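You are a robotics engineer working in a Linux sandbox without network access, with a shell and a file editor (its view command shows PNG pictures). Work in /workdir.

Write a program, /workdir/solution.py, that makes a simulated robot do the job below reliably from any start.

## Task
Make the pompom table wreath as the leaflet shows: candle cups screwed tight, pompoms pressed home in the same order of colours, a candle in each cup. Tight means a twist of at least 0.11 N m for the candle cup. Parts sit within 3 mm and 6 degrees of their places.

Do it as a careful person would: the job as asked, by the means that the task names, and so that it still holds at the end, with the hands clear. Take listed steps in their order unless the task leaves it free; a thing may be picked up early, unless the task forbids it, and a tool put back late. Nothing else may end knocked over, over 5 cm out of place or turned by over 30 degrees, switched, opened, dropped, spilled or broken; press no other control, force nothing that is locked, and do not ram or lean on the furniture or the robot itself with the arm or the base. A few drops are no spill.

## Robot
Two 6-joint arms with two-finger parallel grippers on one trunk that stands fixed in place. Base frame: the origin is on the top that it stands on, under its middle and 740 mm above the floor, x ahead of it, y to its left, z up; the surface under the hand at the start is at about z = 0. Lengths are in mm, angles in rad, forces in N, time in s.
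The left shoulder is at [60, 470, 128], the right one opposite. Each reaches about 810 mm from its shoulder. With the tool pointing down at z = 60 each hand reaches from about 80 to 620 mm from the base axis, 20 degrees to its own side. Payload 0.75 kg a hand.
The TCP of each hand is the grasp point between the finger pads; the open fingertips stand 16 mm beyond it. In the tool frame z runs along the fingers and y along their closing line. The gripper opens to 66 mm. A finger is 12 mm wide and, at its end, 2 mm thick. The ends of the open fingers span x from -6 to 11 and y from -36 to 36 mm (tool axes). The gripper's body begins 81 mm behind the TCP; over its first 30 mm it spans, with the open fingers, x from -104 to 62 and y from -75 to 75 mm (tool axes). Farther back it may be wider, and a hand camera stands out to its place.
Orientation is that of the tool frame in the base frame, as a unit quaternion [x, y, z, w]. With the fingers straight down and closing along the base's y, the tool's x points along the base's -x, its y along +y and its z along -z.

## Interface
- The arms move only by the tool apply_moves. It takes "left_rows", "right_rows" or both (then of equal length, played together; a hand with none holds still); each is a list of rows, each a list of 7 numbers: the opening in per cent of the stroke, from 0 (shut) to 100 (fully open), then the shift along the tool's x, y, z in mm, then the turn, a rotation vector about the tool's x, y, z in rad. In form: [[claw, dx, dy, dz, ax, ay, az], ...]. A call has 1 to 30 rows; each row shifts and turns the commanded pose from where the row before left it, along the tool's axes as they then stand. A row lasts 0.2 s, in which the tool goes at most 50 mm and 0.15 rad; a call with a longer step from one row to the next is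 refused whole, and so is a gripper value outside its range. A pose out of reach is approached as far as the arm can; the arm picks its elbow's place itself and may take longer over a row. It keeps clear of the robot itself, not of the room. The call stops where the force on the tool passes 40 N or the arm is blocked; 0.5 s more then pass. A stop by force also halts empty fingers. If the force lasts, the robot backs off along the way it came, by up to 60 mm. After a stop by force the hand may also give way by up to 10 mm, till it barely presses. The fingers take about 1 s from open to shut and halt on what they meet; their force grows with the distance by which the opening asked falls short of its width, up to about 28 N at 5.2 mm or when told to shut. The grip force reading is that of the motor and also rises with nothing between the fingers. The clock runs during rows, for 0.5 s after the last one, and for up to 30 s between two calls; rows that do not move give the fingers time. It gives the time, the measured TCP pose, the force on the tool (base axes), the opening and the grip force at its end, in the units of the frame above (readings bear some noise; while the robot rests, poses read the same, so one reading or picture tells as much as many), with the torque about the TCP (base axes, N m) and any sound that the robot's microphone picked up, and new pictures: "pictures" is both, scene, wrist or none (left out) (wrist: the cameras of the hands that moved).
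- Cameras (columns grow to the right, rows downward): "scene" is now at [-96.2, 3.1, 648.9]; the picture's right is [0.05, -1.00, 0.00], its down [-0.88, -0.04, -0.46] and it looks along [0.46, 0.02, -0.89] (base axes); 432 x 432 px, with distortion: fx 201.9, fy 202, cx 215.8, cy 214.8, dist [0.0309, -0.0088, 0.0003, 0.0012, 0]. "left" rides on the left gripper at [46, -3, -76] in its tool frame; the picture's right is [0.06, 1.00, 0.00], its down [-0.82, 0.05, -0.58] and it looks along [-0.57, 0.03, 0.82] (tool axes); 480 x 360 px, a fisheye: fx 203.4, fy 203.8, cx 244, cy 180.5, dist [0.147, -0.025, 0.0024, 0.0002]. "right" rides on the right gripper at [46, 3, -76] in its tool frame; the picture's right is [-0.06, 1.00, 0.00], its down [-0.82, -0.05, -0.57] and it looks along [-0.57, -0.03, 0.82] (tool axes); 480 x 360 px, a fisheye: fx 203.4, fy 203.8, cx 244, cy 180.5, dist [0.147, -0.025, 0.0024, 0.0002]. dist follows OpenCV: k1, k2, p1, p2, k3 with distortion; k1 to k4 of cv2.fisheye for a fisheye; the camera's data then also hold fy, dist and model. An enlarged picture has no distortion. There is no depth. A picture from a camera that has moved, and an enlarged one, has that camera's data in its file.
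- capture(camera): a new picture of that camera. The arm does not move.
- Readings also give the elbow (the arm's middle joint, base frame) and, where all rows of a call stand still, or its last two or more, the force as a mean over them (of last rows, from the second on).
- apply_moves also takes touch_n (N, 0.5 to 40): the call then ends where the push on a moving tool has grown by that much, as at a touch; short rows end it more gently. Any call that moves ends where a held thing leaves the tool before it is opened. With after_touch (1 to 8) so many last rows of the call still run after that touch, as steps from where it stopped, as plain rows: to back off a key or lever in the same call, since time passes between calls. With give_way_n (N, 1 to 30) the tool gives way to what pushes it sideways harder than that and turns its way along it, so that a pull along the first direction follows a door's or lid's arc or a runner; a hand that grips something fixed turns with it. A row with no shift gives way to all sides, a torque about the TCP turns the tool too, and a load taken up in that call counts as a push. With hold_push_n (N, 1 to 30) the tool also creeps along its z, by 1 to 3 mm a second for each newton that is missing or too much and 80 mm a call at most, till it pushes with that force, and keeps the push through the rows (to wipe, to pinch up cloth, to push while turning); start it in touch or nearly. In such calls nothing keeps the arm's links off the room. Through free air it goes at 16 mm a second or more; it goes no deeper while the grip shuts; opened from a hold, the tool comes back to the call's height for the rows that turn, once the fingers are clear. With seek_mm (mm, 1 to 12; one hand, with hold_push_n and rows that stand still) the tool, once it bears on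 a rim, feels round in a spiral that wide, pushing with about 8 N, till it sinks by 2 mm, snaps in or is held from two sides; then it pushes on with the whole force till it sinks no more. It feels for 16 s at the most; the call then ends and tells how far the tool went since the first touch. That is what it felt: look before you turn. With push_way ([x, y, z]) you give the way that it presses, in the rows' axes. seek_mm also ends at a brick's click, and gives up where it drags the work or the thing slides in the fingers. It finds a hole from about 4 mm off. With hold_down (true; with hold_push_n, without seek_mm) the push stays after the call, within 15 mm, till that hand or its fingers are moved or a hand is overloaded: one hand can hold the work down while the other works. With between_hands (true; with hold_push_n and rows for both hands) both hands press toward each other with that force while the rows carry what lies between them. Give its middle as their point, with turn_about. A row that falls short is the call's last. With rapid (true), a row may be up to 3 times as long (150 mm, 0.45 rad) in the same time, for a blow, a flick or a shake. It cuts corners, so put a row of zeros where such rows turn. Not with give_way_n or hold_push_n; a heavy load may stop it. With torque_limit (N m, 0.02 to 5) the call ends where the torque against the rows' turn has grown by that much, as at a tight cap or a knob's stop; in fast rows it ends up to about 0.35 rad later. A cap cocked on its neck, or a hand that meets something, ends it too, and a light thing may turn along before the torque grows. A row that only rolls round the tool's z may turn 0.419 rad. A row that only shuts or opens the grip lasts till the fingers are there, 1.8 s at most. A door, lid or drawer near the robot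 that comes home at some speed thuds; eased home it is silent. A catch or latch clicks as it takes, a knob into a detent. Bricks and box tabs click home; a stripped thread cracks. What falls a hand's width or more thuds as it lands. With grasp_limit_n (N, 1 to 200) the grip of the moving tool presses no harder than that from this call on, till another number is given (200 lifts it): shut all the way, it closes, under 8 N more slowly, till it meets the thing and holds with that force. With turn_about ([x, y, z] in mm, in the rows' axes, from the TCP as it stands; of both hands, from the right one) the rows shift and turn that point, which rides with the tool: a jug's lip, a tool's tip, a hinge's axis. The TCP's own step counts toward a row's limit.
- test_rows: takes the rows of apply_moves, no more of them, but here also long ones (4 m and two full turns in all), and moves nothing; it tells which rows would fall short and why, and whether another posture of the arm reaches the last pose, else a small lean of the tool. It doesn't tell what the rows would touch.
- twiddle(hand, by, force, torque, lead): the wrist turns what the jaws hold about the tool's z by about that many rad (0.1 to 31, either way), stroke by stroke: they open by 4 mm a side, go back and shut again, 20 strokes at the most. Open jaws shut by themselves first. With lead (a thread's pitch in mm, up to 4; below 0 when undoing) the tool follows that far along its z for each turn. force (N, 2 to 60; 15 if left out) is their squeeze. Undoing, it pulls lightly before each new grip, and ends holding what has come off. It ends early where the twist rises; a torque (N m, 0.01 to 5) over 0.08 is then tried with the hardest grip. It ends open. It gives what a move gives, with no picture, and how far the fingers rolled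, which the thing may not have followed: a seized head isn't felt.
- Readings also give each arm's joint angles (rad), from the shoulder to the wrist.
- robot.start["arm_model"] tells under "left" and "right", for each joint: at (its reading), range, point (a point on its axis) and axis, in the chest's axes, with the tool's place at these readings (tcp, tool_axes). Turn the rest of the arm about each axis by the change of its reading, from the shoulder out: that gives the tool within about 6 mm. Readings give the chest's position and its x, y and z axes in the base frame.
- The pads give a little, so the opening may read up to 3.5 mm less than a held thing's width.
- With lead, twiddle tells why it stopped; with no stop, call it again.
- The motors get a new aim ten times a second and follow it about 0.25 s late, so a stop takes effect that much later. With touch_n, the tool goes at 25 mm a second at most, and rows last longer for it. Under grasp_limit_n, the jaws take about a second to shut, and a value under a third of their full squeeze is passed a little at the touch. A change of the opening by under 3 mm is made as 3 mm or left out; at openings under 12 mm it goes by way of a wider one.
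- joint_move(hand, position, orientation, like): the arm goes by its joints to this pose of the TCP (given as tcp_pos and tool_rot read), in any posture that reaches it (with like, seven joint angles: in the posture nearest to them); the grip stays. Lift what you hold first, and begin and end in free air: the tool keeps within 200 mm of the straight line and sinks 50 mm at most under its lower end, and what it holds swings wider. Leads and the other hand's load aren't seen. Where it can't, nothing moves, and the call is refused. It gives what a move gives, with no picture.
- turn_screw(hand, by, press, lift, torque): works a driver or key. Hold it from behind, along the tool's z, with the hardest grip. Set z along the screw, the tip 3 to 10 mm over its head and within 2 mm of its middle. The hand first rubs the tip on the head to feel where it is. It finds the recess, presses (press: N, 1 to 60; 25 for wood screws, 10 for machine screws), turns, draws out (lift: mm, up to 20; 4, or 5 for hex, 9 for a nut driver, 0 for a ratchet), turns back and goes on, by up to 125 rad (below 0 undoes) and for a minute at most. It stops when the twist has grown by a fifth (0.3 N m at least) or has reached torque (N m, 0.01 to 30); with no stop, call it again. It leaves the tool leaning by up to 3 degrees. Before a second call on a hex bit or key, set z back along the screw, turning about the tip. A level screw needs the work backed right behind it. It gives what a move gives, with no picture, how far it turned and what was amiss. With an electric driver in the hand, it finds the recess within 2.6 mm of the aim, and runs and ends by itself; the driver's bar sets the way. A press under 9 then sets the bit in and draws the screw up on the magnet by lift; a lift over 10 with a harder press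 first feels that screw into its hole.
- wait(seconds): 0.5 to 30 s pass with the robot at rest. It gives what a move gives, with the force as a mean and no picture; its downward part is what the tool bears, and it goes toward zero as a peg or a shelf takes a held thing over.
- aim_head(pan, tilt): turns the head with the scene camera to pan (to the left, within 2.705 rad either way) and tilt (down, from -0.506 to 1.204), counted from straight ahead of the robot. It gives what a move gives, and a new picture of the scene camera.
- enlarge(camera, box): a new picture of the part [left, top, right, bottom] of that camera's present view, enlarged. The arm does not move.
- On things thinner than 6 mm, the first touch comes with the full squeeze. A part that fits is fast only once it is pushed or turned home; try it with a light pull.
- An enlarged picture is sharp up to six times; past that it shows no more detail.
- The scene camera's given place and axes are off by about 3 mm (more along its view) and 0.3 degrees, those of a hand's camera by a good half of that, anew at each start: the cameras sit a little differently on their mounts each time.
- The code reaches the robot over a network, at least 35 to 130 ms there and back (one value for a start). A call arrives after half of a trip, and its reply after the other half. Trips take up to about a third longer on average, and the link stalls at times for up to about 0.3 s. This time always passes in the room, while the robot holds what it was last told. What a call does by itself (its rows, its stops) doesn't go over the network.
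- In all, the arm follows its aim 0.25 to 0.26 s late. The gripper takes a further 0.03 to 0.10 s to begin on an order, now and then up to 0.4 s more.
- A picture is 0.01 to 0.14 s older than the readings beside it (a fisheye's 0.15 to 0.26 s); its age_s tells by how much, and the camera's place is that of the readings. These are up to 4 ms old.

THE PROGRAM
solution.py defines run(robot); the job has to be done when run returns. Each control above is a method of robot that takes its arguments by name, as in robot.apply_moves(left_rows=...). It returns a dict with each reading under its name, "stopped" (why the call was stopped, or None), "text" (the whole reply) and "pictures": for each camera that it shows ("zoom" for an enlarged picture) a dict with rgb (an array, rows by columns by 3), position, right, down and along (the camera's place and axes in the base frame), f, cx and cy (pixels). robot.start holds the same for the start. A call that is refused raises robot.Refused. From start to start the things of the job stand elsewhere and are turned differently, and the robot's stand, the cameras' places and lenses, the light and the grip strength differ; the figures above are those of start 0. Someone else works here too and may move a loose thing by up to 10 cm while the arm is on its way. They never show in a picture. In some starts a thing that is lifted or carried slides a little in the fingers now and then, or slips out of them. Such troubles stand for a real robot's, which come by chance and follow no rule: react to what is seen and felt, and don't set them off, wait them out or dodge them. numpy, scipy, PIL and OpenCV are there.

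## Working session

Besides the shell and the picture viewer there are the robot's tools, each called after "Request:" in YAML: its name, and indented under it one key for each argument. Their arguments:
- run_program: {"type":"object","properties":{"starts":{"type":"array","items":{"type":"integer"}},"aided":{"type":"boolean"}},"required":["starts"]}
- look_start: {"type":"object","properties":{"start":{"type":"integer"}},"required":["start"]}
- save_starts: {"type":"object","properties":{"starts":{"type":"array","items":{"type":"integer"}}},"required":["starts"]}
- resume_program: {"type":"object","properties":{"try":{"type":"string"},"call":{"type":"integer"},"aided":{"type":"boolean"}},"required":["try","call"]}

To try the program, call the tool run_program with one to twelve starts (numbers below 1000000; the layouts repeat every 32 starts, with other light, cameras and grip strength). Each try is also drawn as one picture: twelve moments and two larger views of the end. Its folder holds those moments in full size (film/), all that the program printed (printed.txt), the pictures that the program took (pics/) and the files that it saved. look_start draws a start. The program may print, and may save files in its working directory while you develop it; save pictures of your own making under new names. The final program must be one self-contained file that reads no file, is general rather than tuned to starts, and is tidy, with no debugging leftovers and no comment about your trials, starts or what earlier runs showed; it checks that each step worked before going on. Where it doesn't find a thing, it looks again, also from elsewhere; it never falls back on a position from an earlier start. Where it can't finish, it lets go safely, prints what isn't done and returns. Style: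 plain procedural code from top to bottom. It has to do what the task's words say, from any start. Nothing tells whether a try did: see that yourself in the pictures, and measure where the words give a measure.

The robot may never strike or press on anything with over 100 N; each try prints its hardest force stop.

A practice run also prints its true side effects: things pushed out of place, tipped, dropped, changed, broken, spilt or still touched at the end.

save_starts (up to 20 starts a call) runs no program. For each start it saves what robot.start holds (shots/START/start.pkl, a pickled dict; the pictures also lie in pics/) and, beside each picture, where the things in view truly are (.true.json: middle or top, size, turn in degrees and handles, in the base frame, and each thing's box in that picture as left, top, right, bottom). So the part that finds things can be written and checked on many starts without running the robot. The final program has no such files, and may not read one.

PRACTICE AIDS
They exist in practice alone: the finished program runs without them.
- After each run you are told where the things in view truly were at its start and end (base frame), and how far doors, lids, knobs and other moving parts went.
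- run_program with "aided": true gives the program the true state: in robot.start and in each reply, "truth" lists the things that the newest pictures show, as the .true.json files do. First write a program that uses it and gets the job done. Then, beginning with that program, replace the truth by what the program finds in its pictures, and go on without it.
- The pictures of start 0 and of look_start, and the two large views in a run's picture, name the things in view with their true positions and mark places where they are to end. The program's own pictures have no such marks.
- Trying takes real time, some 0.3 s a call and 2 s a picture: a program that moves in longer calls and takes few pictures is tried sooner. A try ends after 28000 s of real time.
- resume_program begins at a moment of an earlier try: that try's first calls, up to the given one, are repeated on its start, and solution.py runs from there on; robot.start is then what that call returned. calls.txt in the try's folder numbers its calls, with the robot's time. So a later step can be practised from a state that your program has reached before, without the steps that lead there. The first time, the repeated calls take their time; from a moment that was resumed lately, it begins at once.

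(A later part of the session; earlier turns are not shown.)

```bash
cd /workdir && cat src/c_calib.py src/d_see.py
```

```text
# ---------------------------------------------------------------------------------------------------------------------
# The kit's board, in its own axes: the origin under the ring's middle, x away from the robot.

BOARD_TOP, RING_TOP, RACK_TOP, STAND_TOP = 9.0, 31.0, 28.0, 33.0
RING_RADIUS, RING_INNER, RING_OUTER = 118.0, 91.0, 145.0
CHAMFER = 1.2
PLACE_ANGLES = np.radians(22.5 * np.arange(16))
PLACES = np.c_[RING_RADIUS * np.cos(PLACE_ANGLES), RING_RADIUS * np.sin(PLACE_ANGLES), np.full(16, RING_TOP)]
STUDS = [2, 6, 10, 14]
HOLES = [place for place in range(16) if place not in STUDS]
RING_HOLES = PLACES[HOLES]
RACK_HOLES = np.array([[x, y, RACK_TOP] for y in (205, 280, -205, -280) for x in (-115, -40, 35)])
STAND_HOLES = np.array([[x, y, STAND_TOP] for y in (365, -365) for x in (-90, 10)])
# Blocks, each as its middle, its half sizes and its top: the mat, racks and stands, and what stands around the board.
BLOCKS = ([((7.5, 0), (182.5, 440), BOARD_TOP)] + [((-40, y), (95, 18), RACK_TOP) for y in (205, 280, -205, -280)]
          + [((-40, y), (75, 22), STAND_TOP) for y in (365, -365)])
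CLUTTER = [((297, 351), (101, 139), 72), ((326, 320), (72, 90), 125), ((0, 900), (600, 210), 250), ((0, -900), (600, 210), 250)]
LEAFLET = np.array([[200, -214, 0], [200, 214, 0], [355, 214, 258], [355, -214, 258]], float)
# The leaflet's steps in their order, each with its places on the ring.
STEPS = {"cup": STUDS, "green": [3, 7, 11, 15], "red": [12, 4, 8, 0], "silver": [1, 5, 9, 13], "candle": STUDS}


def on_board(world, points):
    return np.asarray(points, float) @ about_z(np.array(world.yaw)).T + world.origin


def on_ring(ring, points):
    return np.asarray(points, float) @ about_z(np.array(ring[2])).T + [ring[0], ring[1], 0]


def all_holes(world, ring):
    """The middles of the dark spots that the holes make, which lie a little below their rims."""
    return np.r_[on_ring(ring, RING_HOLES) - CHAMFER * UP, on_board(world, RACK_HOLES) - 0.6 * UP]


def to_board(world, points):
    return (np.asarray(points, float) - world.origin) @ about_z(np.array(world.yaw))


def plan_grid(middle, half, step, z):
    """Points of a level patch, as an image whose columns run along x and rows along y."""
    xs = middle[0] + np.arange(-half[0], half[0] + step / 2, step)
    ys = middle[1] + np.arange(-half[1], half[1] + step / 2, step)
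    return np.stack(np.broadcast_arrays(xs[None, :], ys[:, None], np.array(float(z))), -1)


def disc(radius):
    return cv2.getStructuringElement(cv2.MORPH_ELLIPSE, (2 * int(radius) + 1,) * 2)


def find_holes(view, middle, half):
    """Pixel places of the small dark round spots in the wood, looked for in a plan of the picture."""
    step = 0.75
    grid = plan_grid(middle, half, step, RING_TOP)
    plan = cv2.GaussianBlur(sample(view["rgb"], project(view, grid)).astype(np.float32), (0, 0), 1.0)
    red = plan[..., 0]
    around = cv2.morphologyEx(red, cv2.MORPH_CLOSE, np.ones((19, 19), np.uint8))
    wood = (red > 1.3 * plan[..., 2]) & (plan[..., 1] > 0.62 * red) & (red > 60)
    _, labels, stats, _ = cv2.connectedComponentsWithStats((red < 0.78 * around).astype(np.uint8))
    found = []
    for label, (x, y, w, h, area) in enumerate(stats):
        if not (14 < area < 150 and max(w, h) < 17 and 6 <= x < red.shape[1] - w - 6 and 6 <= y < red.shape[0] - h - 6):
            continue
        box = slice(y - 6, y + h + 6), slice(x - 6, x + w + 6)
        core = cv2.dilate((labels[box] == label).astype(np.uint8), disc(2))
        rim = cv2.dilate(core, disc(3)) > core
        level = np.median(red[box][rim])
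        weight = np.clip(1 - red[box] / level - 0.08, 0, 0.25) * core
        if wood[box][rim].mean() > 0.97 and red[box][rim].min() > 0.75 * level and weight.sum() > 3:
            found.append(np.tensordot(weight, grid[box], 2) / weight.sum())
    found = np.reshape(found, (-1, 3))
    found = found[unit(view["eye"] - found)[:, 2] > 0.38]
    return project(view, found)


def hand_view(arm, picture, error=None):
    error = arm.error if error is None else error
    frame, tcp = tool_pose(arm, error=error)
    return dict(picture, frame=frame @ arm.mount_frame @ turn(error[EYE_TURN]),
                eye=tcp + frame @ (arm.mount + error[EYE_SHIFT]), tool=(frame, tcp, arm.width))


def rough_pairs(seen, model):
    """Pair seen hole places with the model's, allowing for a shift, turn and stretch of the whole plan."""
    seen, model = seen[:, 0] + 1j * seen[:, 1], model[:, 0] + 1j * model[:, 1]
    best = (0, None)
    near = np.argwhere(np.abs(seen[:, None] - model) < 50)
    for i, j in near:
        for k, m in near:
            if k <= i or abs(seen[k] - seen[i]) < 80:
                continue
            stretch = (model[m] - model[j]) / (seen[k] - seen[i])
            if abs(stretch - 1) < 0.2:
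                gaps = np.abs((model[j] + stretch * (seen - seen[i]))[:, None] - model)
                score = np.clip(1 - (gaps.min(1) / 9) ** 2, 0, 1).sum() - 3 * abs(stretch - 1)
                if score > best[0]:
                    best = (score, gaps)
    if best[0] < 4.5:
        return np.zeros((0, 2), int)
    return np.c_[np.arange(len(seen)), best[1].argmin(1)][best[1].min(1) < 9]


def fit_errors(predict, error, spread, pixels, noise):
    """Iterated Kalman step: the error vector for which the predicted pixel places are the seen ones."""
    estimate, weight = error, np.ones(len(pixels))
    steps = np.sqrt(np.diag(spread)) * 0.01 + 1e-7
    for _ in range(4):
        here = predict(estimate)
        slope = np.stack([(predict(estimate + d) - here).ravel() / d.sum() for d in np.diag(steps)], -1)
        gain = spread @ slope.T @ np.linalg.inv(slope @ spread @ slope.T + np.diag(np.repeat(noise ** 2 / weight, 2)))
        estimate = error + gain @ ((pixels - here).ravel() + slope @ (estimate - error))
        misses = norm(predict(estimate) - pixels)
        weight = 1 / (1 + (misses / (3 * noise)) ** 2) ** 2
    return estimate, (np.eye(len(error)) - gain @ slope) @ spread, misses


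def learn_from(world, arm, picture):
    """Refine the arm's error model and the ring's place on the holes in a hand picture; gives the true view."""
    view = hand_view(arm, picture)
    model = all_holes(world, world.ring)
    model[[HOLES.index(place) for _, place in world.placed if place in HOLES]] = 1e4
    rough = np.trace(arm.spread[ZEROS, ZEROS]) > 0.1 * (ERROR_SPREAD[ZEROS] ** 2).sum()
    pixels = find_holes(view, world.origin, (200, 350))
    seen = at_height(view, pixels, RING_TOP - 2)
    if rough:
        pairs = rough_pairs(seen, model)
    else:
        gaps = norm(seen[:, None, :2] - model[:, :2])
        pairs = np.c_[np.arange(len(seen)), gaps.argmin(1)][gaps.min(1) < 12]
    view["holes"] = {}
    if len(pairs):
        def predict(both):
            return project(hand_view(arm, picture, both[3:]), all_holes(world, both[:3])[pairs[:, 1]])

        both, spread, misses = fit_errors(predict, np.r_[world.ring, arm.error], block_diag(world.ring_spread, arm.spread),
                                          pixels[pairs[:, 0]], 0.3)
        if np.median(misses) < 0.8:
            world.ring, world.ring_spread, arm.error, arm.spread = both[:3], spread[:3, :3], both[3:], spread[3:, 3:]
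            view = hand_view(arm, picture)
            view["holes"] = {int(j): pixels[i] for (i, j), miss in zip(pairs, misses) if miss < 2}
        dbg("learn", arm.hand, len(pixels), len(pairs), np.median(misses), misses.max(), "pre", norm(seen[pairs[:, 0], :2] - model[pairs[:, 1], :2]).mean(), 'ring', world.ring * [1, 1, 57.3])
    return view


def ring_touched(world):
    world.ring_spread = world.ring_spread + np.diag([2.0, 2.0, 0.015]) ** 2


def look(world, arm):
    take_reading(arm, arm.robot.wait(seconds=0.5))
    view = learn_from(world, arm, arm.robot.capture(camera=arm.hand)["pictures"][arm.hand])
    keep("look", view)
    return view


def zoom(robot, camera, view, points):
    """An enlarged picture of the part of a camera's view that holds these points."""
    pixels, size = project(view, points), np.array(view["rgb"].shape[1::-1])
    half = np.clip(np.ptp(pixels, axis=0).max() / 2 + 6, 36, size.min() / 2)
    middle = np.clip((pixels.min(0) + pixels.max(0)) / 2, half, size - half)
    box = np.round(np.r_[middle - half, middle + half]).astype(int).tolist()
    return robot.enlarge(camera=camera, box=box)["pictures"]["zoom"]


def zoom_hand(arm, points):
    view = hand_view(arm, zoom(arm.robot, arm.hand, hand_view(arm, arm.lens), points))
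    keep("zoom", view)
    return view


def scene_view(world, picture, error=None):
    error = world.scene_error if error is None else error
    return dict(picture, frame=turn(error[:3]) @ given_frame(picture), eye=np.array(picture["position"]) + error[3:])


def zoom_scene(world, points):
    view = scene_view(world, zoom(world.robot, "scene", world.scene, points))
    keep("scene", view)
    return view


def find_board(world):
    """Find the ring in the scene picture, take the board's axes from its holes and true up the scene camera."""
    world.scene_error = np.zeros(6)
    picture = world.robot.capture(camera="scene")["pictures"]["scene"]
    world.scene = scene_view(world, picture)
    step = 4.0
    grid = plan_grid((400, 0), (400, 600), step, RING_TOP)
    plan = sample(picture["rgb"], project(world.scene, grid)).astype(np.float32) + 8
    radius = step * np.hypot(*np.mgrid[-42:43, -42:43])
    band = ((radius > RING_INNER) & (radius < RING_OUTER)).astype(np.float32)
    beside = ((radius > RING_INNER - 35) & (radius < RING_OUTER + 18)) * (1 - band)
    score = cv2.filter2D(np.log(plan[..., 0] / plan[..., 2]), -1, band / band.sum() - beside / beside.sum())
    world.origin, world.yaw = grid[np.unravel_index(score.argmax(), score.shape)] * [1, 1, 0], 0.0
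    close = zoom_scene(world, on_board(world, PLACES * [1.15, 1.15, 1]))
    seen = at_height(close, find_holes(close, world.origin, (150, 150)), RING_TOP)[:, :2]
    seen = seen[np.abs(norm(seen - world.origin[:2]) - RING_RADIUS) < 12]
    if len(seen) < 7:
        return False
    world.origin[:2] = np.linalg.lstsq(np.c_[2 * seen, np.ones(len(seen))], (seen ** 2).sum(1), rcond=None)[0][:2]
    angles = np.arctan2(*(seen - world.origin[:2]).T[::-1])
    rough = np.angle(np.exp(4j * angles).sum()) / 4
    world.yaw = rough + np.angle(np.exp(16j * (angles - rough)).sum()) / 16
    world.ring, world.ring_spread = np.r_[world.origin[:2], world.yaw], np.diag([0.2, 0.2, 0.001]) ** 2
    model = all_holes(world, world.ring)
    views = [close] + [zoom_scene(world, on_board(world, RACK_HOLES[part])) for part in (slice(6), slice(6, 12))]
    points, directions = [], []
    for view in views:
        pixels = find_holes(view, world.origin, (150, 320))
        gaps = norm(at_height(view, pixels, RING_TOP - 2)[:, None, :2] - model[:, :2])
        points += list(model[gaps.argmin(1)][gaps.min(1) < 9])
        directions += list(rays(view, pixels)[gaps.min(1) < 9])
    pixels = project(close, close["eye"] + np.array(directions))
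    spread = np.diag(np.array([0.006] * 3 + [5.0] * 3) ** 2)
    world.scene_error, _, misses = fit_errors(lambda e: project(scene_view(world, close, e), points), np.zeros(6), spread,
                                              pixels, 0.4)
    world.scene = scene_view(world, picture)
    dbg("board", world.origin, world.yaw, len(points), np.median(misses), misses.max(), world.scene_error * [57, 57, 57, 1, 1, 1])
    return np.median(misses) < 1.2


# ---------------------------------------------------------------------------------------------------------------------
# Seeing the parts. A thing has a kind, a centre and an axis that points to its foot or peg. A shape is a radius and
# the stretch that it takes up along that axis; a ball takes up none.

COLOURS = ("green", "red", "silver")
BALL = 21.3
PEG_END = 37.5
SHAPES = {"cup": (15.4, -15.5, 15.0), "rim": (15.3, -15.5, -15.0), "candle": (11.0, -53.5, 53.5),
          "peg": (3.0, 22.0, PEG_END), "green": (21.5, 0.0, 0.0), "red": (21.9, 0.0, 0.0), "silver": (22.2, 0.0, 0.0)}
# From close by, a hand's camera sees the tufts too.
CLOSE_SHAPES = dict(SHAPES, green=(22.3, 0.0, 0.0), red=(22.4, 0.0, 0.0), silver=(22.3, 0.0, 0.0))
CANDLE_SEAT = RING_TOP + 11
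FINGER = np.array([[-74, -38, 33, 44], [-55, -31, 31, 29], [-40, -27, 27, 25], [-20, -19, 19, 15], [0, -7, 12, 7],
                   [16, -3, 8, 2]], float)  # z, lowest and highest x, thickness


def spread_directions(count):
    z, angles = np.linspace(-1, 1, count), 2.399963 * np.arange(count)
    return np.c_[np.sqrt(1 - z * z) * np.cos(angles), np.sqrt(1 - z * z) * np.sin(angles), z]


DIRECTIONS = spread_directions(2400)


def make_thing(kind, centre, axis=-UP, votes=0.0):
    """Votes are the evidence so far for the way that it points."""
    return SimpleNamespace(kind=kind, centre=np.array(centre, float), axis=np.array(axis, float), votes=votes, clarity=0.0)


def seat_of(world, kind, place):
    """The part as it sits at its place on the ring."""
    height = {"cup": 15.5, "candle": CANDLE_SEAT - RING_TOP + 53.5}.get(kind, BALL + 1)
    return make_thing(kind, on_ring(world.ring, PLACES[place]) + height * UP)


def all_things(world):
    return world.things + [seat_of(world, kind, place) for kind, place in world.placed]


def ramp(x, low, high):
    return np.clip((x - low) / (high - low), 0, 1)


def finger_section(z):
    return [np.interp(z, FINGER[:, 0], FINGER[:, k]) for k in (1, 2, 3)]


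def in_sight(view, points):
    """Whether points are in the picture and clear of the fingers of the hand that took it."""
    pixels = project(view, points)
    seen = in_picture(view, pixels) & (unit(points - view["eye"]) @ view["frame"][:, 2] > 0.52)
    if "covered" in view:
        seen &= sample(view["covered"], pixels) == 0
    if "tool" in view:
        frame, tcp, width = view["tool"]
        eye, ray = (view["eye"] - tcp) @ frame, (points - view["eye"]) @ frame
        depth = np.linspace(-60, 17, 15)
        along = eye + ray[..., None, :] * ((depth - eye[2]) / np.maximum(ray[..., None, 2], 1e-3))[..., None]
        low, high, thick = finger_section(depth)
        out = np.abs(along[..., 1]) - width / 2
        seen &= ~((out > -2) & (out < thick + 2) & (along[..., 0] > low - 2) & (along[..., 0] < high + 2)).any(-1)
    return seen


def log_colours(view, near):
    per_mm = view["f"] / norm(near - view["eye"])
    return np.log(cv2.GaussianBlur(view["rgb"].astype(np.float32), (0, 0), max(0.6, 0.2 * per_mm)) + 10)


def colour_map(view, kind, near):
    """How much each pixel looks like this kind of part, from 0 to 1; near gives the picture's scale."""
    logs = log_colours(view, near)
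    light, redder, bluer = logs[..., 1], logs[..., 0] - logs[..., 1], logs[..., 2] - logs[..., 1]
    warmth = redder - bluer
    if kind == "red":
        return ramp(redder, 0.3, 0.6) * ramp(bluer, -0.55, -0.35)
    if kind == "green":
        return ramp(-redder, 0.1, 0.3) * ramp(-bluer, 0.05, 0.2)
< truncated lines 300-336 >
...2, unit(sight), radius * np.sqrt(1 - part ** 2), count)
    cloud = circle_points(centre + np.outer([low, high], axis), axis, radius, 48).reshape(-1, 3)
    hull = cloud[cv2.convexHull(project(view, cloud).astype(np.float32), returnPoints=False)[:, 0]]
    hull = np.r_[hull, hull[:1]]
    along = np.r_[0, np.cumsum(norm(np.diff(project(view, hull), axis=0)))]
    marks = np.linspace(0, along[-1], count, endpoint=False)
    return np.stack([np.interp(marks, along, hull[:, k]) for k in range(3)], -1)


def hidden_by_ball(view, centre, points, margin):
    ray = unit(points - view["eye"])
    return norm(np.cross(centre - view["eye"], ray)) < BALL + margin


def edge_layers(view, kind, centre, axis):
    """The shapes of a kind of part, each with an image that steps down at its outline."""
    image = colour_map(view, kind, centre)
    if kind == "candle":
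        return [(kind, 1.5 * log_colours(view, centre)[..., 2] + 0.3 * image)]
    if kind != "cup":
        return [(kind, image)]
    layers = [(kind, 0.4 * image + 0.6 * np.maximum(image, colour_map(view, "dull brass", centre)))]
    return layers + [("rim", colour_map(view, "rim", centre))] * bool(unit(centre - view["eye"]) @ axis > 0.5)


def find_edges(view, name, image, centre, axis, reach, floor):
    """Outline points of a shape with their normals, the gaps to the edges seen, their strengths and which are in view."""
    points = outline(view, (CLOSE_SHAPES if "tool" in view else SHAPES)[name], centre, axis)
    sight = unit(points - view["eye"])
    normals = unit(np.cross(np.roll(points, -1, 0) - np.roll(points, 1, 0), sight))
    normals *= np.sign((normals * (points - points.mean(0))).sum())
    offsets = np.arange(-reach - 1.5, reach + 1.51, 0.125)
    strips = points + np.cross(normals, sight) * np.array([-0.7, 0, 0.7])[:, None, None]
    total = np.cumsum(sample(image, project(view, strips[:, :, None] + normals[:, None] * offsets[:, None])).mean(0), 1)
    steps, offsets = (2 * total[:, 12:-12] - total[:, :-24] - total[:, 24:]) / 12, offsets[12:-12] + 0.0625
    best = (steps * np.exp(-0.25 * (offsets / reach) ** 2)).argmax(1)
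    usable = in_sight(view, points + normals * np.maximum(offsets[best] + 1.5, 0)[:, None]) & (points[:, 2] > floor)
    if name == "peg":
        usable &= ~hidden_by_ball(view, centre, points, 2.0)
    return points, normals, offsets[best], ramp(steps[np.arange(len(best)), best], 0.15, 0.45) * usable, usable


def fit_outline(view, layers, centre, axis, shift, swing, floor=-99.0, reaches=(7, 4, 2.5, 1.5, 1.5)):
    """Fit a part's outline to the edges in a view. The rows of shift and swing are the ways in which it may be off.

    Gives the centre, the axis and the share of the outline that lies on an edge."""
    ways = block_diag(np.reshape(shift, (-1, 3)), np.reshape(swing, (-1, 3)))
    amounts, share = np.zeros(len(ways)), 0.0
    here, facing = centre, axis
    for reach in reaches:
        edges = [find_edges(view, name, image, here, facing, reach, floor) for name, image in layers]
        points, normals, gaps, strength, usable = [np.concatenate(part) for part in zip(*edges)]
        slopes = np.c_[normals, np.cross(points - here, normals)] @ ways.T
        change = np.zeros(len(ways))
        for scale in (2 * reach, reach, reach * 0.7):
            weight = strength / (1 + ((gaps - slopes @ change) / scale) ** 2) ** 2
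            change = np.linalg.solve(slopes.T * weight @ slopes + np.eye(len(ways)), slopes.T * weight @ gaps - amounts)
        amounts = amounts + change
        fewest = 12 if layers[0][0] == "peg" else 30
        share = (strength * (np.abs(gaps - slopes @ change) < 1.5)).sum() / max(usable.sum(), fewest)
        moved = amounts @ ways
        here, facing = centre + moved[:3], turn(moved[3:]) @ axis
    return here, facing, share


def match_shape(view, image, shape, centres, axes):
    """For many poses at once, how well the shape covers a patch of the colour map and leaves its surroundings free."""
    radius, low, high = shape
    sight = unit(centres - view["eye"])
    across = circle_points(np.zeros(3), sight, 1.0, 20)
    axes = np.broadcast_to(axes, centres.shape)[:, None]
    middle = centres[:, None] + axes * (low + high) / 2
    if low == high:
        reach = radius * across
    else:
        along = (across * axes).sum(-1, keepdims=True)
        reach = radius * unit(across - along * axes) * np.tanh(4 * np.sqrt(1.001 - along ** 2))
        reach = reach + axes * (high - low) / 2 * np.tanh(2.5 * along)
    rim = middle + reach
    means = []
    for points in (np.concatenate([rim - 0.25 * radius * across, middle + 0.4 * reach], 1), rim + (2 + 0.1 * radius) * across):
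        seen = in_sight(view, points)
        means.append((sample(image, project(view, points)) * seen).sum(1) / np.maximum(seen.sum(1), 0.5 * seen.shape[1]))
    return means[0] - 0.8 * means[1]


def ground_under(world, points, radius=0.0):
    """Height at which a ball of this radius has its centre when it rests on the board at these places."""
    local = to_board(world, points)[..., :2]
    gaps = [(norm(np.maximum(np.abs(local - middle) - half, 0)), top) for middle, half, top in BLOCKS]
    gaps.append((np.maximum(np.abs(norm(points[..., :2] - world.ring[:2]) - RING_RADIUS) - 27, 0), RING_TOP))
    heights = [np.where(gap <= radius, top + np.sqrt(np.maximum(radius ** 2 - gap ** 2, 0)), radius) for gap, top in gaps]
    return np.max(heights, 0)


def on_table(world, points):
    """Whether a part can lie here: on the table, and neither in the tub, on the leaflet nor on an arm's base."""
    x, y = np.moveaxis(to_board(world, points)[..., :2], -1, 0)
    bases = np.minimum(*[norm(points[..., :2] - shoulder_of(hand)[:2]) for hand in SIDE])
    return ((np.abs(y) < 600) & (x < 390) & (points[..., 0] > -80) & ((x < 195) | (y < -220) | (y > 500))
            & (bases > 105) & (norm(points[..., :2]) > 60))


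def mouth_sign(view, centre, axis):
    """Evidence that a cup's foot is where the axis says: above 0 if so, below 0 if it is the other way round."""
    facing = unit(view["eye"] - centre) @ -axis
    end = centre - 15.5 * np.sign(facing) * axis
    light = np.log(view["rgb"][..., 1].astype(np.float32) + 10)
    rim, inside = [sample(light, project(view, circle_points(end, axis, radius, 24))) for radius in (13.6, 9.0)]
    return np.clip(np.median(rim - inside) / 0.15 - 1, -1, 1) * np.sign(facing) * ramp(abs(facing), 0.2, 0.5)


def settle_ball(world, view, centre):
    """Move a ball along its line of sight to where it rests on something and still has about the size seen."""
    ray = unit(centre - view["eye"])
    distance = norm(centre - view["eye"])
    slides = np.arange(-45.0, 45.0, 0.5)
    places = centre + slides[:, None] * ray
    spread = 1 + 0.025 * distance
    seats = np.r_[on_board(world, RACK_HOLES) + BALL * UP, on_ring(world.ring, RING_HOLES) + (BALL + 1) * UP]
    resting = np.minimum(np.abs(places[:, 2] - ground_under(world, places, BALL)) + 1.5,
                         norm(places[:, None] - seats).min(1) / 2)
    return places[((slides / spread) ** 2 + (resting / 1.5) ** 2).argmin()]


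def flame_sign(view, centre, axis):
    """Evidence that a candle's foot is where the axis says."""
    ends = centre + np.array([[-64, -61, -58], [64, 61, 58]])[..., None] * axis
    flames = np.where(in_sight(view, ends), sample(colour_map(view, "peg", centre), project(view, ends)), 0.4).mean(1)
    return flames[0] - flames[1]


def peg_votes(view, centre, axes):
    """For each of these directions, the evidence that a ball's peg points that way."""
    logs, wood = log_colours(view, centre), colour_map(view, "peg", centre)
    sight = unit(centre - view["eye"])
    side = unit(np.cross(axes, sight))[:, None]
    ahead = np.cross(sight, side)
    stations = centre + np.array([25.0, 28.0, 31.0, 33.5, 36.0])[:, None] * axes[:, None]
    tips = centre + PEG_END * axes[:, None] + ahead * 2.5 * np.abs(axes @ sight)[:, None, None]
    inner = np.concatenate([stations + 1.5 * side, stations - 1.5 * side, tips - 1.3 * ahead], 1)
    outer = np.concatenate([stations + 4.8 * side, stations - 4.8 * side, tips + 1.8 * ahead], 1)
    inner_pixels = project(view, inner)
    contrast = norm(sample(logs, inner_pixels) - sample(logs, project(view, outer)))
    evidence = sample(wood, inner_pixels) * ramp(contrast, 0.06, 0.3)
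    behind = hidden_by_ball(view, centre, inner, 1.0) & ((inner - centre) @ sight > 0)
    evidence = (evidence - 0.4) * (in_sight(view, outer) & ~behind)
    return 2 * np.minimum(evidence[:, :5], evidence[:, 5:10]).sum(1) + 4 * evidence[:, 10]


def vote_on_axis(world, view, thing):
    """Add what a view tells about the way a resting thing points."""
    if thing.kind in COLOURS:
        thing.votes = 0.6 * thing.votes + peg_votes(view, thing.centre, DIRECTIONS)
        tips = thing.centre + PEG_END * DIRECTIONS
        odds = thing.votes - 0.7 * np.clip(ground_under(world, tips) - tips[:, 2], 0, 6) - ramp(DIRECTIONS[:, 2], 0.1, 0.7)
        if norm(all_holes(world, world.ring) + (BALL + 1.5) * UP - thing.centre).min() < 5:
            odds[0] = thing.votes[0] + 8
        elif thing.centre[2] > BOARD_TOP + PEG_END - 2:
            odds[0] += 4
        thing.axis = DIRECTIONS[odds.argmax()]
    else:
        sign = mouth_sign if thing.kind == "cup" else flame_sign
        thing.votes = thing.votes + sign(view, thing.centre, thing.axis)
        if thing.votes < -1.5 * abs(thing.axis[2]):
            thing.axis, thing.votes = -thing.axis, -thing.votes


def fit_thing(world, view, thing):
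    """Refine a resting thing on one view; gives the thing and how much of its outline fits."""
    layers = edge_layers(view, thing.kind, thing.centre, thing.axis)
    if thing.kind in COLOURS:
        centre, _, share = fit_outline(view, layers, thing.centre, thing.axis, 12 * np.eye(3), [])
        return make_thing(thing.kind, settle_ball(world, view, centre), thing.axis, thing.votes), share
    around = ground_under(world, circle_points(thing.centre, UP, 17, 8))
    level = thing.kind == "candle" or np.ptp(around) == 0
    swing = np.diag([0.002, 0.002, 0.3] if level else [0.04, 0.04, 0.3])
    floor = thing.centre[2] - 27 if thing.kind == "candle" and thing.axis[2] < -0.5 else -99
    centre, axis, share = fit_outline(view, layers, thing.centre, thing.axis, np.diag([8, 8, 0.1 if level else 0.8]), swing, floor)
    return make_thing(thing.kind, centre, axis, thing.votes), share


def shows_candle(view, candle, wood):
    """Whether a standing candle's pale body is seen just above its seat; wood is a point of bare wood near it."""
    side = unit(np.cross(candle.centre - view["eye"], UP))
    body = (candle.centre + np.arange(-20, 5, 4)[:, None, None] * UP + np.array([-5, 0, 5])[:, None] * side).reshape(-1, 3)
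    logs = log_colours(view, candle.centre)
    here, bare = [sample(logs, project(view, points)) for points in (body[in_sight(view, body)], circle_points(wood, UP, 12, 12))]
    bare = bare[np.argsort(bare[:, 0] - bare[:, 2])[-3]]
    warmth = (here[:, 0] - here[:, 2]) / (bare[0] - bare[2])
    return ((warmth > 0.05) & (warmth < 0.72) & (here[:, 1] > bare[1] - 0.4)).sum() > 0.6 * len(body)


def resting_poses(world, kind, places):
    """The centres and axes with which a part may rest at these places."""
    radius, _, half = SHAPES[kind]
    flat = places * [1, 1, 0]
    if kind in COLOURS:
        return [(flat + ground_under(world, places, BALL)[:, None] * UP, -UP)]
    ground = ground_under(world, places)[:, None]
    foot = ground if kind == "cup" else np.where(ground == RING_TOP, CANDLE_SEAT, np.minimum(ground, BOARD_TOP))
    turns = np.arange(0, np.pi, np.pi / (8 if kind == "cup" else 16))
    return [(flat + (foot + half) * UP, -UP)] + [(flat + (ground + radius) * UP, np.array([np.cos(a), np.sin(a), 0]))
                                                 for a in turns]


def judge_guess(world, view, kind, score, centre, axis):
    """Fit a guessed part to a view and set its clarity, which stays 0 where there is no such part."""
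    thing, share = fit_thing(world, view, make_thing(kind, centre, axis))
    if share > 0.35 and (kind != "candle" or abs(flame_sign(view, thing.centre, thing.axis)) > 0.3):
        thing.clarity = score + share
        if kind == "cup":
            mouth = mouth_sign(view, thing.centre, thing.axis)
            thing.clarity += 0.25 + 0.4 * mouth if axis[2] else 0.1 * abs(mouth)
    return thing


def find_kind(world, view, kind, places):
    image = colour_map(view, kind, places.mean(0))
    smeared = cv2.blur(image, (15, 15) if kind != "candle" else (7, 7))
    guesses, found = [], []
    for centres, axis in resting_poses(world, kind, places):
        centres = centres[sample(smeared, project(view, centres)) > (0.6 if kind in ("candle", "silver") else 0.25)]
        centres = centres[on_table(world, centres + axis * SHAPES[kind][1]) & on_table(world, centres - axis * SHAPES[kind][1])]
        if len(centres):
            scores = match_shape(view, image, SHAPES[kind], centres, axis)
            guesses += [(score, centre, axis) for score, centre in zip(scores, centres) if score > 0.5]
    guesses.sort(key=lambda guess: -guess[0])
    while guesses:
        score, centre, axis = guesses[0]
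        ray = unit(centre - view["eye"])
        others = np.array([guess[1] for guess in guesses]) - centre
        if kind == "candle":
            along = unit(axis - ray * (axis @ ray))
            others = others - along * np.clip(others @ along, -50, 50)[:, None]
        gaps = norm(np.cross(others, ray))
        rivals = [guess for guess, gap in zip(guesses, gaps) if gap < 14 and guess[2][2] != axis[2] and kind == "cup"]
        fits = [judge_guess(world, view, kind, *guess) for guess in guesses[:1] + rivals[:1]]
        found += sorted([fit for fit in fits if fit.clarity > 0], key=lambda fit: -fit.clarity)[:1]
        guesses = [guess for guess, gap in zip(guesses, gaps) if gap > 22]
    return found


def cover_up(world, view):
    """The view without the leaflet and the known candles, which would be taken for other things."""
    covered = np.zeros(view["rgb"].shape[:2], np.uint8)
    edges = [on_board(world, np.linspace(LEAFLET, np.roll(LEAFLET, -1, 0), 20, axis=1).reshape(-1, 3))]
    edges += [outline(view, (12.5, -66, 28), thing.centre, thing.axis) for thing in all_things(world) if thing.kind == "candle"]
    for edge in edges:
        edge = edge[unit(edge - view["eye"]) @ view["frame"][:, 2] > 0.2]
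        if len(edge) > 2:
            cv2.fillPoly(covered, [np.round(project(view, edge)).astype(np.int32)], 1)
    return dict(view, covered=covered)


def find_things(world, view, middle, half, kinds=("cup",) + COLOURS):
    """The parts that a view shows within a patch of the table."""
    places, view = plan_grid(middle, half, 4.0, 30).reshape(-1, 3), cover_up(world, view)
    return [thing for kind in kinds for thing in find_kind(world, view, kind, places)]
```

```bash
cd /workdir && cat src/e_plan.py
```

```text
# ---------------------------------------------------------------------------------------------------------------------
# Planning: what is in the way, and which grips and ways keep clear of it. An arm's load is a thing in the tool's axes.

WIDTH = {"cup": 31.0, "candle": 21.0, "green": 41.0, "red": 41.0, "silver": 41.0}
OPENING = {"cup": 48.0, "candle": 40.0, "green": 57.0, "red": 57.0, "silver": 57.0}
HOVER = {"cup": 65.0, "candle": 90.0, "green": 65.0, "red": 65.0, "silver": 65.0}
# The slopes of its axis, in degrees from straight down, at which a part may be put down, each with its cost.
REST_SLOPES = {"cup": {0: 0, 15: 1, 90: 4, 45: 9, 135: 12, 180: 14}, "candle": {0: 0, 90: 1, 60: 9, 120: 12},
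               "ball": {68: 0, 90: 1.5, 45: 3, 112: 4, 20: 6, 0: 9, 150: 12}}
# Balls that cover the gripper's rail, cameras and wrist, as x, y, z and radius in the tool's axes.
HAND_BALLS = np.array([[x, y, -88, 19] for x in (-26, -2, 21) for y in np.linspace(-65, 65, 7)] + [[51, 0, -84, 20]]
                      + [[x, y, z, 26] for x, z in ((-100, -112), (-78, -122), (-100, -126)) for y in (-10, 10)]
                      + [[-8, 4, z, 48] for z in (-140, -195)], float)


def hand_balls(width, load=None):
    """Balls that cover a hand with its fingers this far open, and what it holds."""
    balls = []
    for z in (15, 8, 0, -10, -20, -30, -41, -53, -66):
        low, high, thick = finger_section(z)
        balls += [[x, side * (width / 2 + out), z, 1 + 0.04 * (16 - z)] for side in (-1, 1) for out in (0, thick)
                  for x in np.linspace(low, high, 2 + int((high - low) / 17))]
    if load is not None:
        stations = {"cup": [(0, 22)], "candle": [(t, 13) for t in range(-60, 50, 13)]}.get(load.kind, [(0, 22), (34, 4)])
        balls += [[*(load.centre + along * load.axis), radius] for along, radius in stations]
    return np.r_[balls, HAND_BALLS]


def gap_from(outside):
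    """Signed distance to a solid, from how far points lie outside each of its bounds."""
    outside = np.stack(np.broadcast_arrays(*outside), -1)
    return norm(np.maximum(outside, 0)) + np.minimum(outside.max(-1), 0)


def thing_gap(thing, points):
    radius, low, high = SHAPES[thing.kind]
    if thing.kind in COLOURS:
        return norm(points - thing.centre) - radius
    along = (points - thing.centre) @ thing.axis
    flame = 18 * (thing.kind == "candle")
    return gap_from([norm(points - thing.centre - along[..., None] * thing.axis) - radius - 1, low - flame - along, along - high])


def room_gap(world, points, things):
    """Distance of points from the table, what is fixed on it, the ring and these things."""
    local, z = to_board(world, points), points[..., 2]
    low, high = local.reshape(-1, 3).min(0) - 60, local.reshape(-1, 3).max(0) + 60
    gaps = [z, gap_from([np.abs(norm(points[..., :2] - world.ring[:2]) - RING_RADIUS) - 27, z - RING_TOP])]
    for blocks, margin in ((BLOCKS, 0), (CLUTTER, 4)):
        gaps += [gap_from([np.abs(local[..., 0] - x) - half[0], np.abs(local[..., 1] - y) - half[1], z - top]) - margin
                 for (x, y), half, top in blocks if (np.add((x, y), half) > low[:2]).all() and (np.subtract((x, y), half) < high[:2]).all()]
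    front = unit(np.cross(LEAFLET[3] - LEAFLET[0], LEAFLET[1] - LEAFLET[0]))
    gaps.append(gap_from([(local - LEAFLET[0]) @ front, np.abs(local[..., 1]) - LEAFLET[1, 1], z - LEAFLET[2, 2]]) - 6)
    gaps.append(norm(points[..., :2]) - 60)
    gaps += [gap_from([norm(points[..., :2] - shoulder_of(hand)[:2]) - 110, z - 180]) for hand in SIDE]
    gaps += [thing_gap(thing, points) for thing in things
             if (np.abs(to_board(world, thing.centre) - (low + high) / 2) < (high - low) / 2 + 40).all()]
    return np.min(gaps, 0)


def hand_gap(world, frames, tcps, balls, things):
    """The least clearance of a hand at each of these poses."""
    points = tcps[..., None, :] + balls[:, :3] @ np.swapaxes(frames, -1, -2)
    return (room_gap(world, points, things) - balls[:, 3]).min(-1)


def posture_cost(arm, q):
    """How awkward these joint angles are; infinite where the arm can't work safely."""
    knee, pitch = q[..., 2] - STRAIGHT_ELBOW, q[..., 4]
    out = norm(UPPER_ARM) * np.sin(q[..., 1] + STRAIGHT_ELBOW) + FOREARM * np.sin(q[..., 1] + q[..., 2])
    fine = (((q > Q_LOW + 0.06) & (q < Q_HIGH - 0.06)).all(-1) & (knee > 0.22) & (pitch > 0.3) & (out > 170)
            & ((pitch < 1.65) | (np.abs(q[..., 5]) < 2.2)))
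    cost = (ramp(knee, 0.55, 0.2) + ramp(pitch, 0.7, 0.3) + ramp(pitch, 1.6, 2.1) + ramp(np.abs(q[..., 3]), 0.8, 2.4)
            + 0.4 * ramp(np.abs(q[..., 5]), 1.0, 3.0))
    return np.where(fine, cost, np.inf)


def pose_costs(world, arm, frames, tcps, costs, width, height, things, wanted=1):
    """Costs of poses that are come down to from a height, raised by awkwardness and tightness.

    They are checked from the cheapest on, till so many clear ones are found; all others cost infinitely."""
    q = joints_for(arm, frames, tcps)
    costs = costs + posture_cost(arm, q) + 0.3 * posture_cost(arm, joints_for(arm, frames, tcps + height * UP))
    if not arm.parked:
        costs = costs + 0.4 * np.minimum(norm(np.nan_to_num(q - arm.q)), 1.5)
    order = np.argsort(costs)[:np.isfinite(costs).sum()]
    checked, balls = np.full(len(costs), np.inf), hand_balls(width)
    for first in range(0, len(order), 60):
        chunk = order[first:first + 60]
        gaps = np.full(len(chunk), np.inf)
        for up in (0, 0.2 * height, 0.5 * height, height):
            if len(chunk):
                gaps = np.minimum(gaps, hand_gap(world, frames[chunk], tcps[chunk] + up * UP, balls, things))
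                chunk, gaps = chunk[gaps > world.least_gap], gaps[gaps > world.least_gap]
        checked[chunk] = costs[chunk] + 2 * np.clip(1 - gaps / 5, 0, 3) ** 2
        if np.isfinite(checked).sum() >= wanted and checked.min() < costs[order[first]] + 1.5:
            break
    return checked


def frames_with(held, axis, count=48):
    """The tool frames in which what is held along the axes held points along axis."""
    def basis(a):
        side = unit(np.cross(a, [0.31, 0.59, 0.75]))
        return np.stack([a, side, np.cross(a, side)], -1)

    spins = turn(np.outer(np.arange(count) * 2 * np.pi / count, axis)) @ basis(axis)
    return spins @ np.swapaxes(basis(held), -1, -2)[..., None, :, :]


def slant_of(axis):
    """The angle in degrees by which a held axis points from the fingers toward the hand's camera."""
    return np.degrees(np.arctan2(axis[..., 0], axis[..., 2]))


def grip_cost(kind, axis):
    """How badly a part that is held along this axis suits being put in its place; infinite if it can't be."""
    low, best, high, sideways = {"cup": (-7, 0, 7, 0.1), "candle": (-10, 20, 60, 0.1)}.get(kind, (17, 32, 60, 0.45))
    slant, side = slant_of(axis), np.abs(axis[..., 1])
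    return np.where((slant > low) & (slant < high) & (side < sideways), ((slant - best) / 16) ** 2 + 6 * side ** 2, np.inf)


def plan_put(world, arm, load, goal, height):
    """The best tool pose that holds the load as the thing goal lies, with its cost."""
    frames = frames_with(load.axis, goal.axis)
    tcps = goal.centre - frames @ load.centre
    costs = np.where(frames[:, 2, 2] < -0.4, 1.5 * frames[:, 2, 1] ** 2, np.inf)
    costs = pose_costs(world, arm, frames, tcps, costs, WIDTH[load.kind] + 10, height, all_things(world))
    best = costs.argmin()
    return SimpleNamespace(cost=costs[best], frame=frames[best], tcp=tcps[best], goal=goal)


def plan_delivery(world, arm, load, place):
    goal = seat_of(world, load.kind, place)
    goal.centre += (5 if load.kind in COLOURS else 0) * UP
    plan = plan_put(world, arm, load, goal, {"cup": 28, "candle": 65}.get(load.kind, 32))
    plan.cost += grip_cost(load.kind, load.axis)
    return plan


def hand_for(world, place, hand):
    """The hand that serves a place; for one in the middle, the given hand."""
    y = PLACES[place, 1]
    return hand if abs(y) < 1 else "left" if y > 0 else "right"


def plan_rest(world, arm, load, place):
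    """Where and how to put the load down on the bare table, so that it can be taken up again in a better way."""
    taker = hand_for(world, place, arm.hand)
    spots = np.array([[x, y * SIDE[taker], 0] for x in (125, 150) for y in (250, 200, 150, 300)] if taker == arm.hand
                     else [[150, y, 0] for y in (0, 45, -45)], float)
    crowding = [sum(ramp(norm((thing.centre - spot)[:2]), 150, 50) ** 2 for thing in world.things) for spot in spots]
    spot = spots[np.argmin(np.array(crowding) + 0.01 * np.arange(len(spots)))]
    toward = np.arctan2(*(shoulder_of(taker) - spot)[1::-1])
    best = SimpleNamespace(cost=np.inf)
    for slope, cost in REST_SLOPES.get(load.kind, REST_SLOPES["ball"]).items():
        radius, _, length = SHAPES["peg" if load.kind in COLOURS else load.kind]
        reach = length * np.cos(np.radians(slope))
        height = 0.7 + max(max(reach, 0 if load.kind in COLOURS else -reach) + radius * np.sin(np.radians(slope)),
                           BALL * (load.kind in COLOURS))
        for veer in (0, 0.6, -0.6, 1.2, -1.2, 2.4, -2.4)[:1 + 6 * bool(slope % 180)]:
            if cost + abs(veer) < best.cost:
                axis = tool_frame(toward + veer, np.radians(slope))[:, 2]
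                plan = plan_put(world, arm, load, make_thing(load.kind, spot + height * UP, axis), 60)
                plan.cost += cost + abs(veer)
                best = plan if plan.cost < best.cost else best
    return best


def held_centres(thing, axes):
    """Where in the tool's axes a thing's centre is to lie when it is gripped along these axes."""
    if thing.kind in COLOURS:
        return np.broadcast_to([2.5, 0, 3], axes.shape)
    if abs(thing.axis[2]) < 0.5:
        return np.broadcast_to([2.5, 0, 6.5 if thing.kind == "cup" else 9], axes.shape)
    return ([0, 0, 0] if thing.kind == "cup" else [2, 0, 3]) - 6.5 * np.sign(thing.axis[2]) * axes


def plan_pick(world, arm, thing, place):
    """The best way to pick a thing up: one that lets the arm put it in its place, else one to put it down better."""
    slants, sides = np.meshgrid(np.radians(np.arange(-176, 181, 8)), [0, 0.2, -0.2, 0.4, -0.4] if thing.kind in COLOURS else [0])
    axes = unit(np.stack([np.sin(slants), np.tan(sides), np.cos(slants)], -1).reshape(-1, 3))
    centres, frames = held_centres(thing, axes), frames_with(axes, thing.axis)
    grips = np.repeat(np.arange(len(axes)), frames.shape[1])
    frames = frames.reshape(-1, 3, 3)
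    usable = (frames[:, 2, 2] < -0.5) & (np.abs(frames[:, 2, 1]) < 0.45)
    grips, frames = grips[usable], frames[usable]
    tcps = thing.centre - (frames @ centres[grips, :, None])[..., 0]
    leaning = 5 * frames[:, 2, 1] ** 2
    suits = grip_cost(thing.kind, axes)[grips]
    plain = 0.4 * np.abs(slant_of(axes)[grips] - 40) / 45 + 3 * axes[grips, 1] ** 2 + (1 + frames[:, 2, 2])
    best = SimpleNamespace(cost=np.inf)
    for direct, costs in ((True, leaning + suits), (False, leaning + plain)):
        costs = pose_costs(world, arm, frames, tcps, costs, OPENING[thing.kind] + min(world.least_gap, 0), HOVER[thing.kind],
                           all_things(world), 30)
        tried = set()
        for k in np.argsort(costs)[:np.isfinite(costs).sum()]:
            start = costs[k] - suits[k] if direct else costs[k] + 6
            if grips[k] in tried or start > best.cost or len(tried) == (12 if direct else 6):
                continue
            tried.add(grips[k])
            load = make_thing(thing.kind, centres[grips[k]], axes[grips[k]])
            cost = start + (plan_delivery if direct else plan_rest)(world, arm, load, place).cost
            if cost < best.cost:
                best = SimpleNamespace(cost=cost, arm=arm, thing=thing, frame=frames[k], tcp=tcps[k], load=load, direct=direct)
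        if best.cost < 7:
            break
    return best


def plan_way(world, arm, goal):
    """A joint path to a posture, lifted by the shoulder just as high as it must be to keep clear."""
    ends = np.array([arm.q, goal])
    tcps = chain(arm.hand, ends)[1]
    balls = hand_balls(max(arm.width, arm.claw * STROKE / 100), arm.load)
    best, best_margin = None, -15.0
    for level in (0, 100, 130, 160, 195, 235, 280, 330):
        lifts = np.clip((level - tcps[:, 2]) / norm((tcps - shoulder_of(arm.hand))[:, :2]), 0, 0.7)
        corners = np.r_[ends[:1], ends - np.outer(lifts, LIFT), ends[1:]]
        path = np.concatenate([np.linspace(a, b, int(np.abs(b - a).max() / 0.04) + 2) for a, b in zip(corners, corners[1:])])
        frames, points = tool_pose(arm, path)
        gaps = hand_gap(world, frames, points, balls, all_things(world))
        along = np.r_[0, np.cumsum(norm(np.diff(points, axis=0)))]
        needed = np.minimum(np.minimum(gaps[0] + 0.3 * along, gaps[-1] + 0.3 * (along[-1] - along)) - 3, 18)
        margin = (gaps - needed).min()
        if margin > best_margin:
            best, best_margin = path, margin
        if margin >= 0:
            break
    if best is None:
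        raise Trouble("no clear way")
    return best


def travel(world, arm, frame, tcp):
    goal = joints_for(arm, frame, tcp)
    if not np.isfinite(goal).all():
        raise Trouble("a pose is out of reach")
    follow(arm, plan_way(world, arm, goal))
    if np.abs(arm.q - goal).max() > 0.1:
        sync_aim(arm)
        raise Trouble("the arm fell short")


def park_pose(arm):
    return tool_frame(0), np.array([330, 520 * SIDE[arm.hand], 250])


def park(world, arm):
    if not arm.parked:
        travel(world, arm, *park_pose(arm))
        arm.parked = True
```

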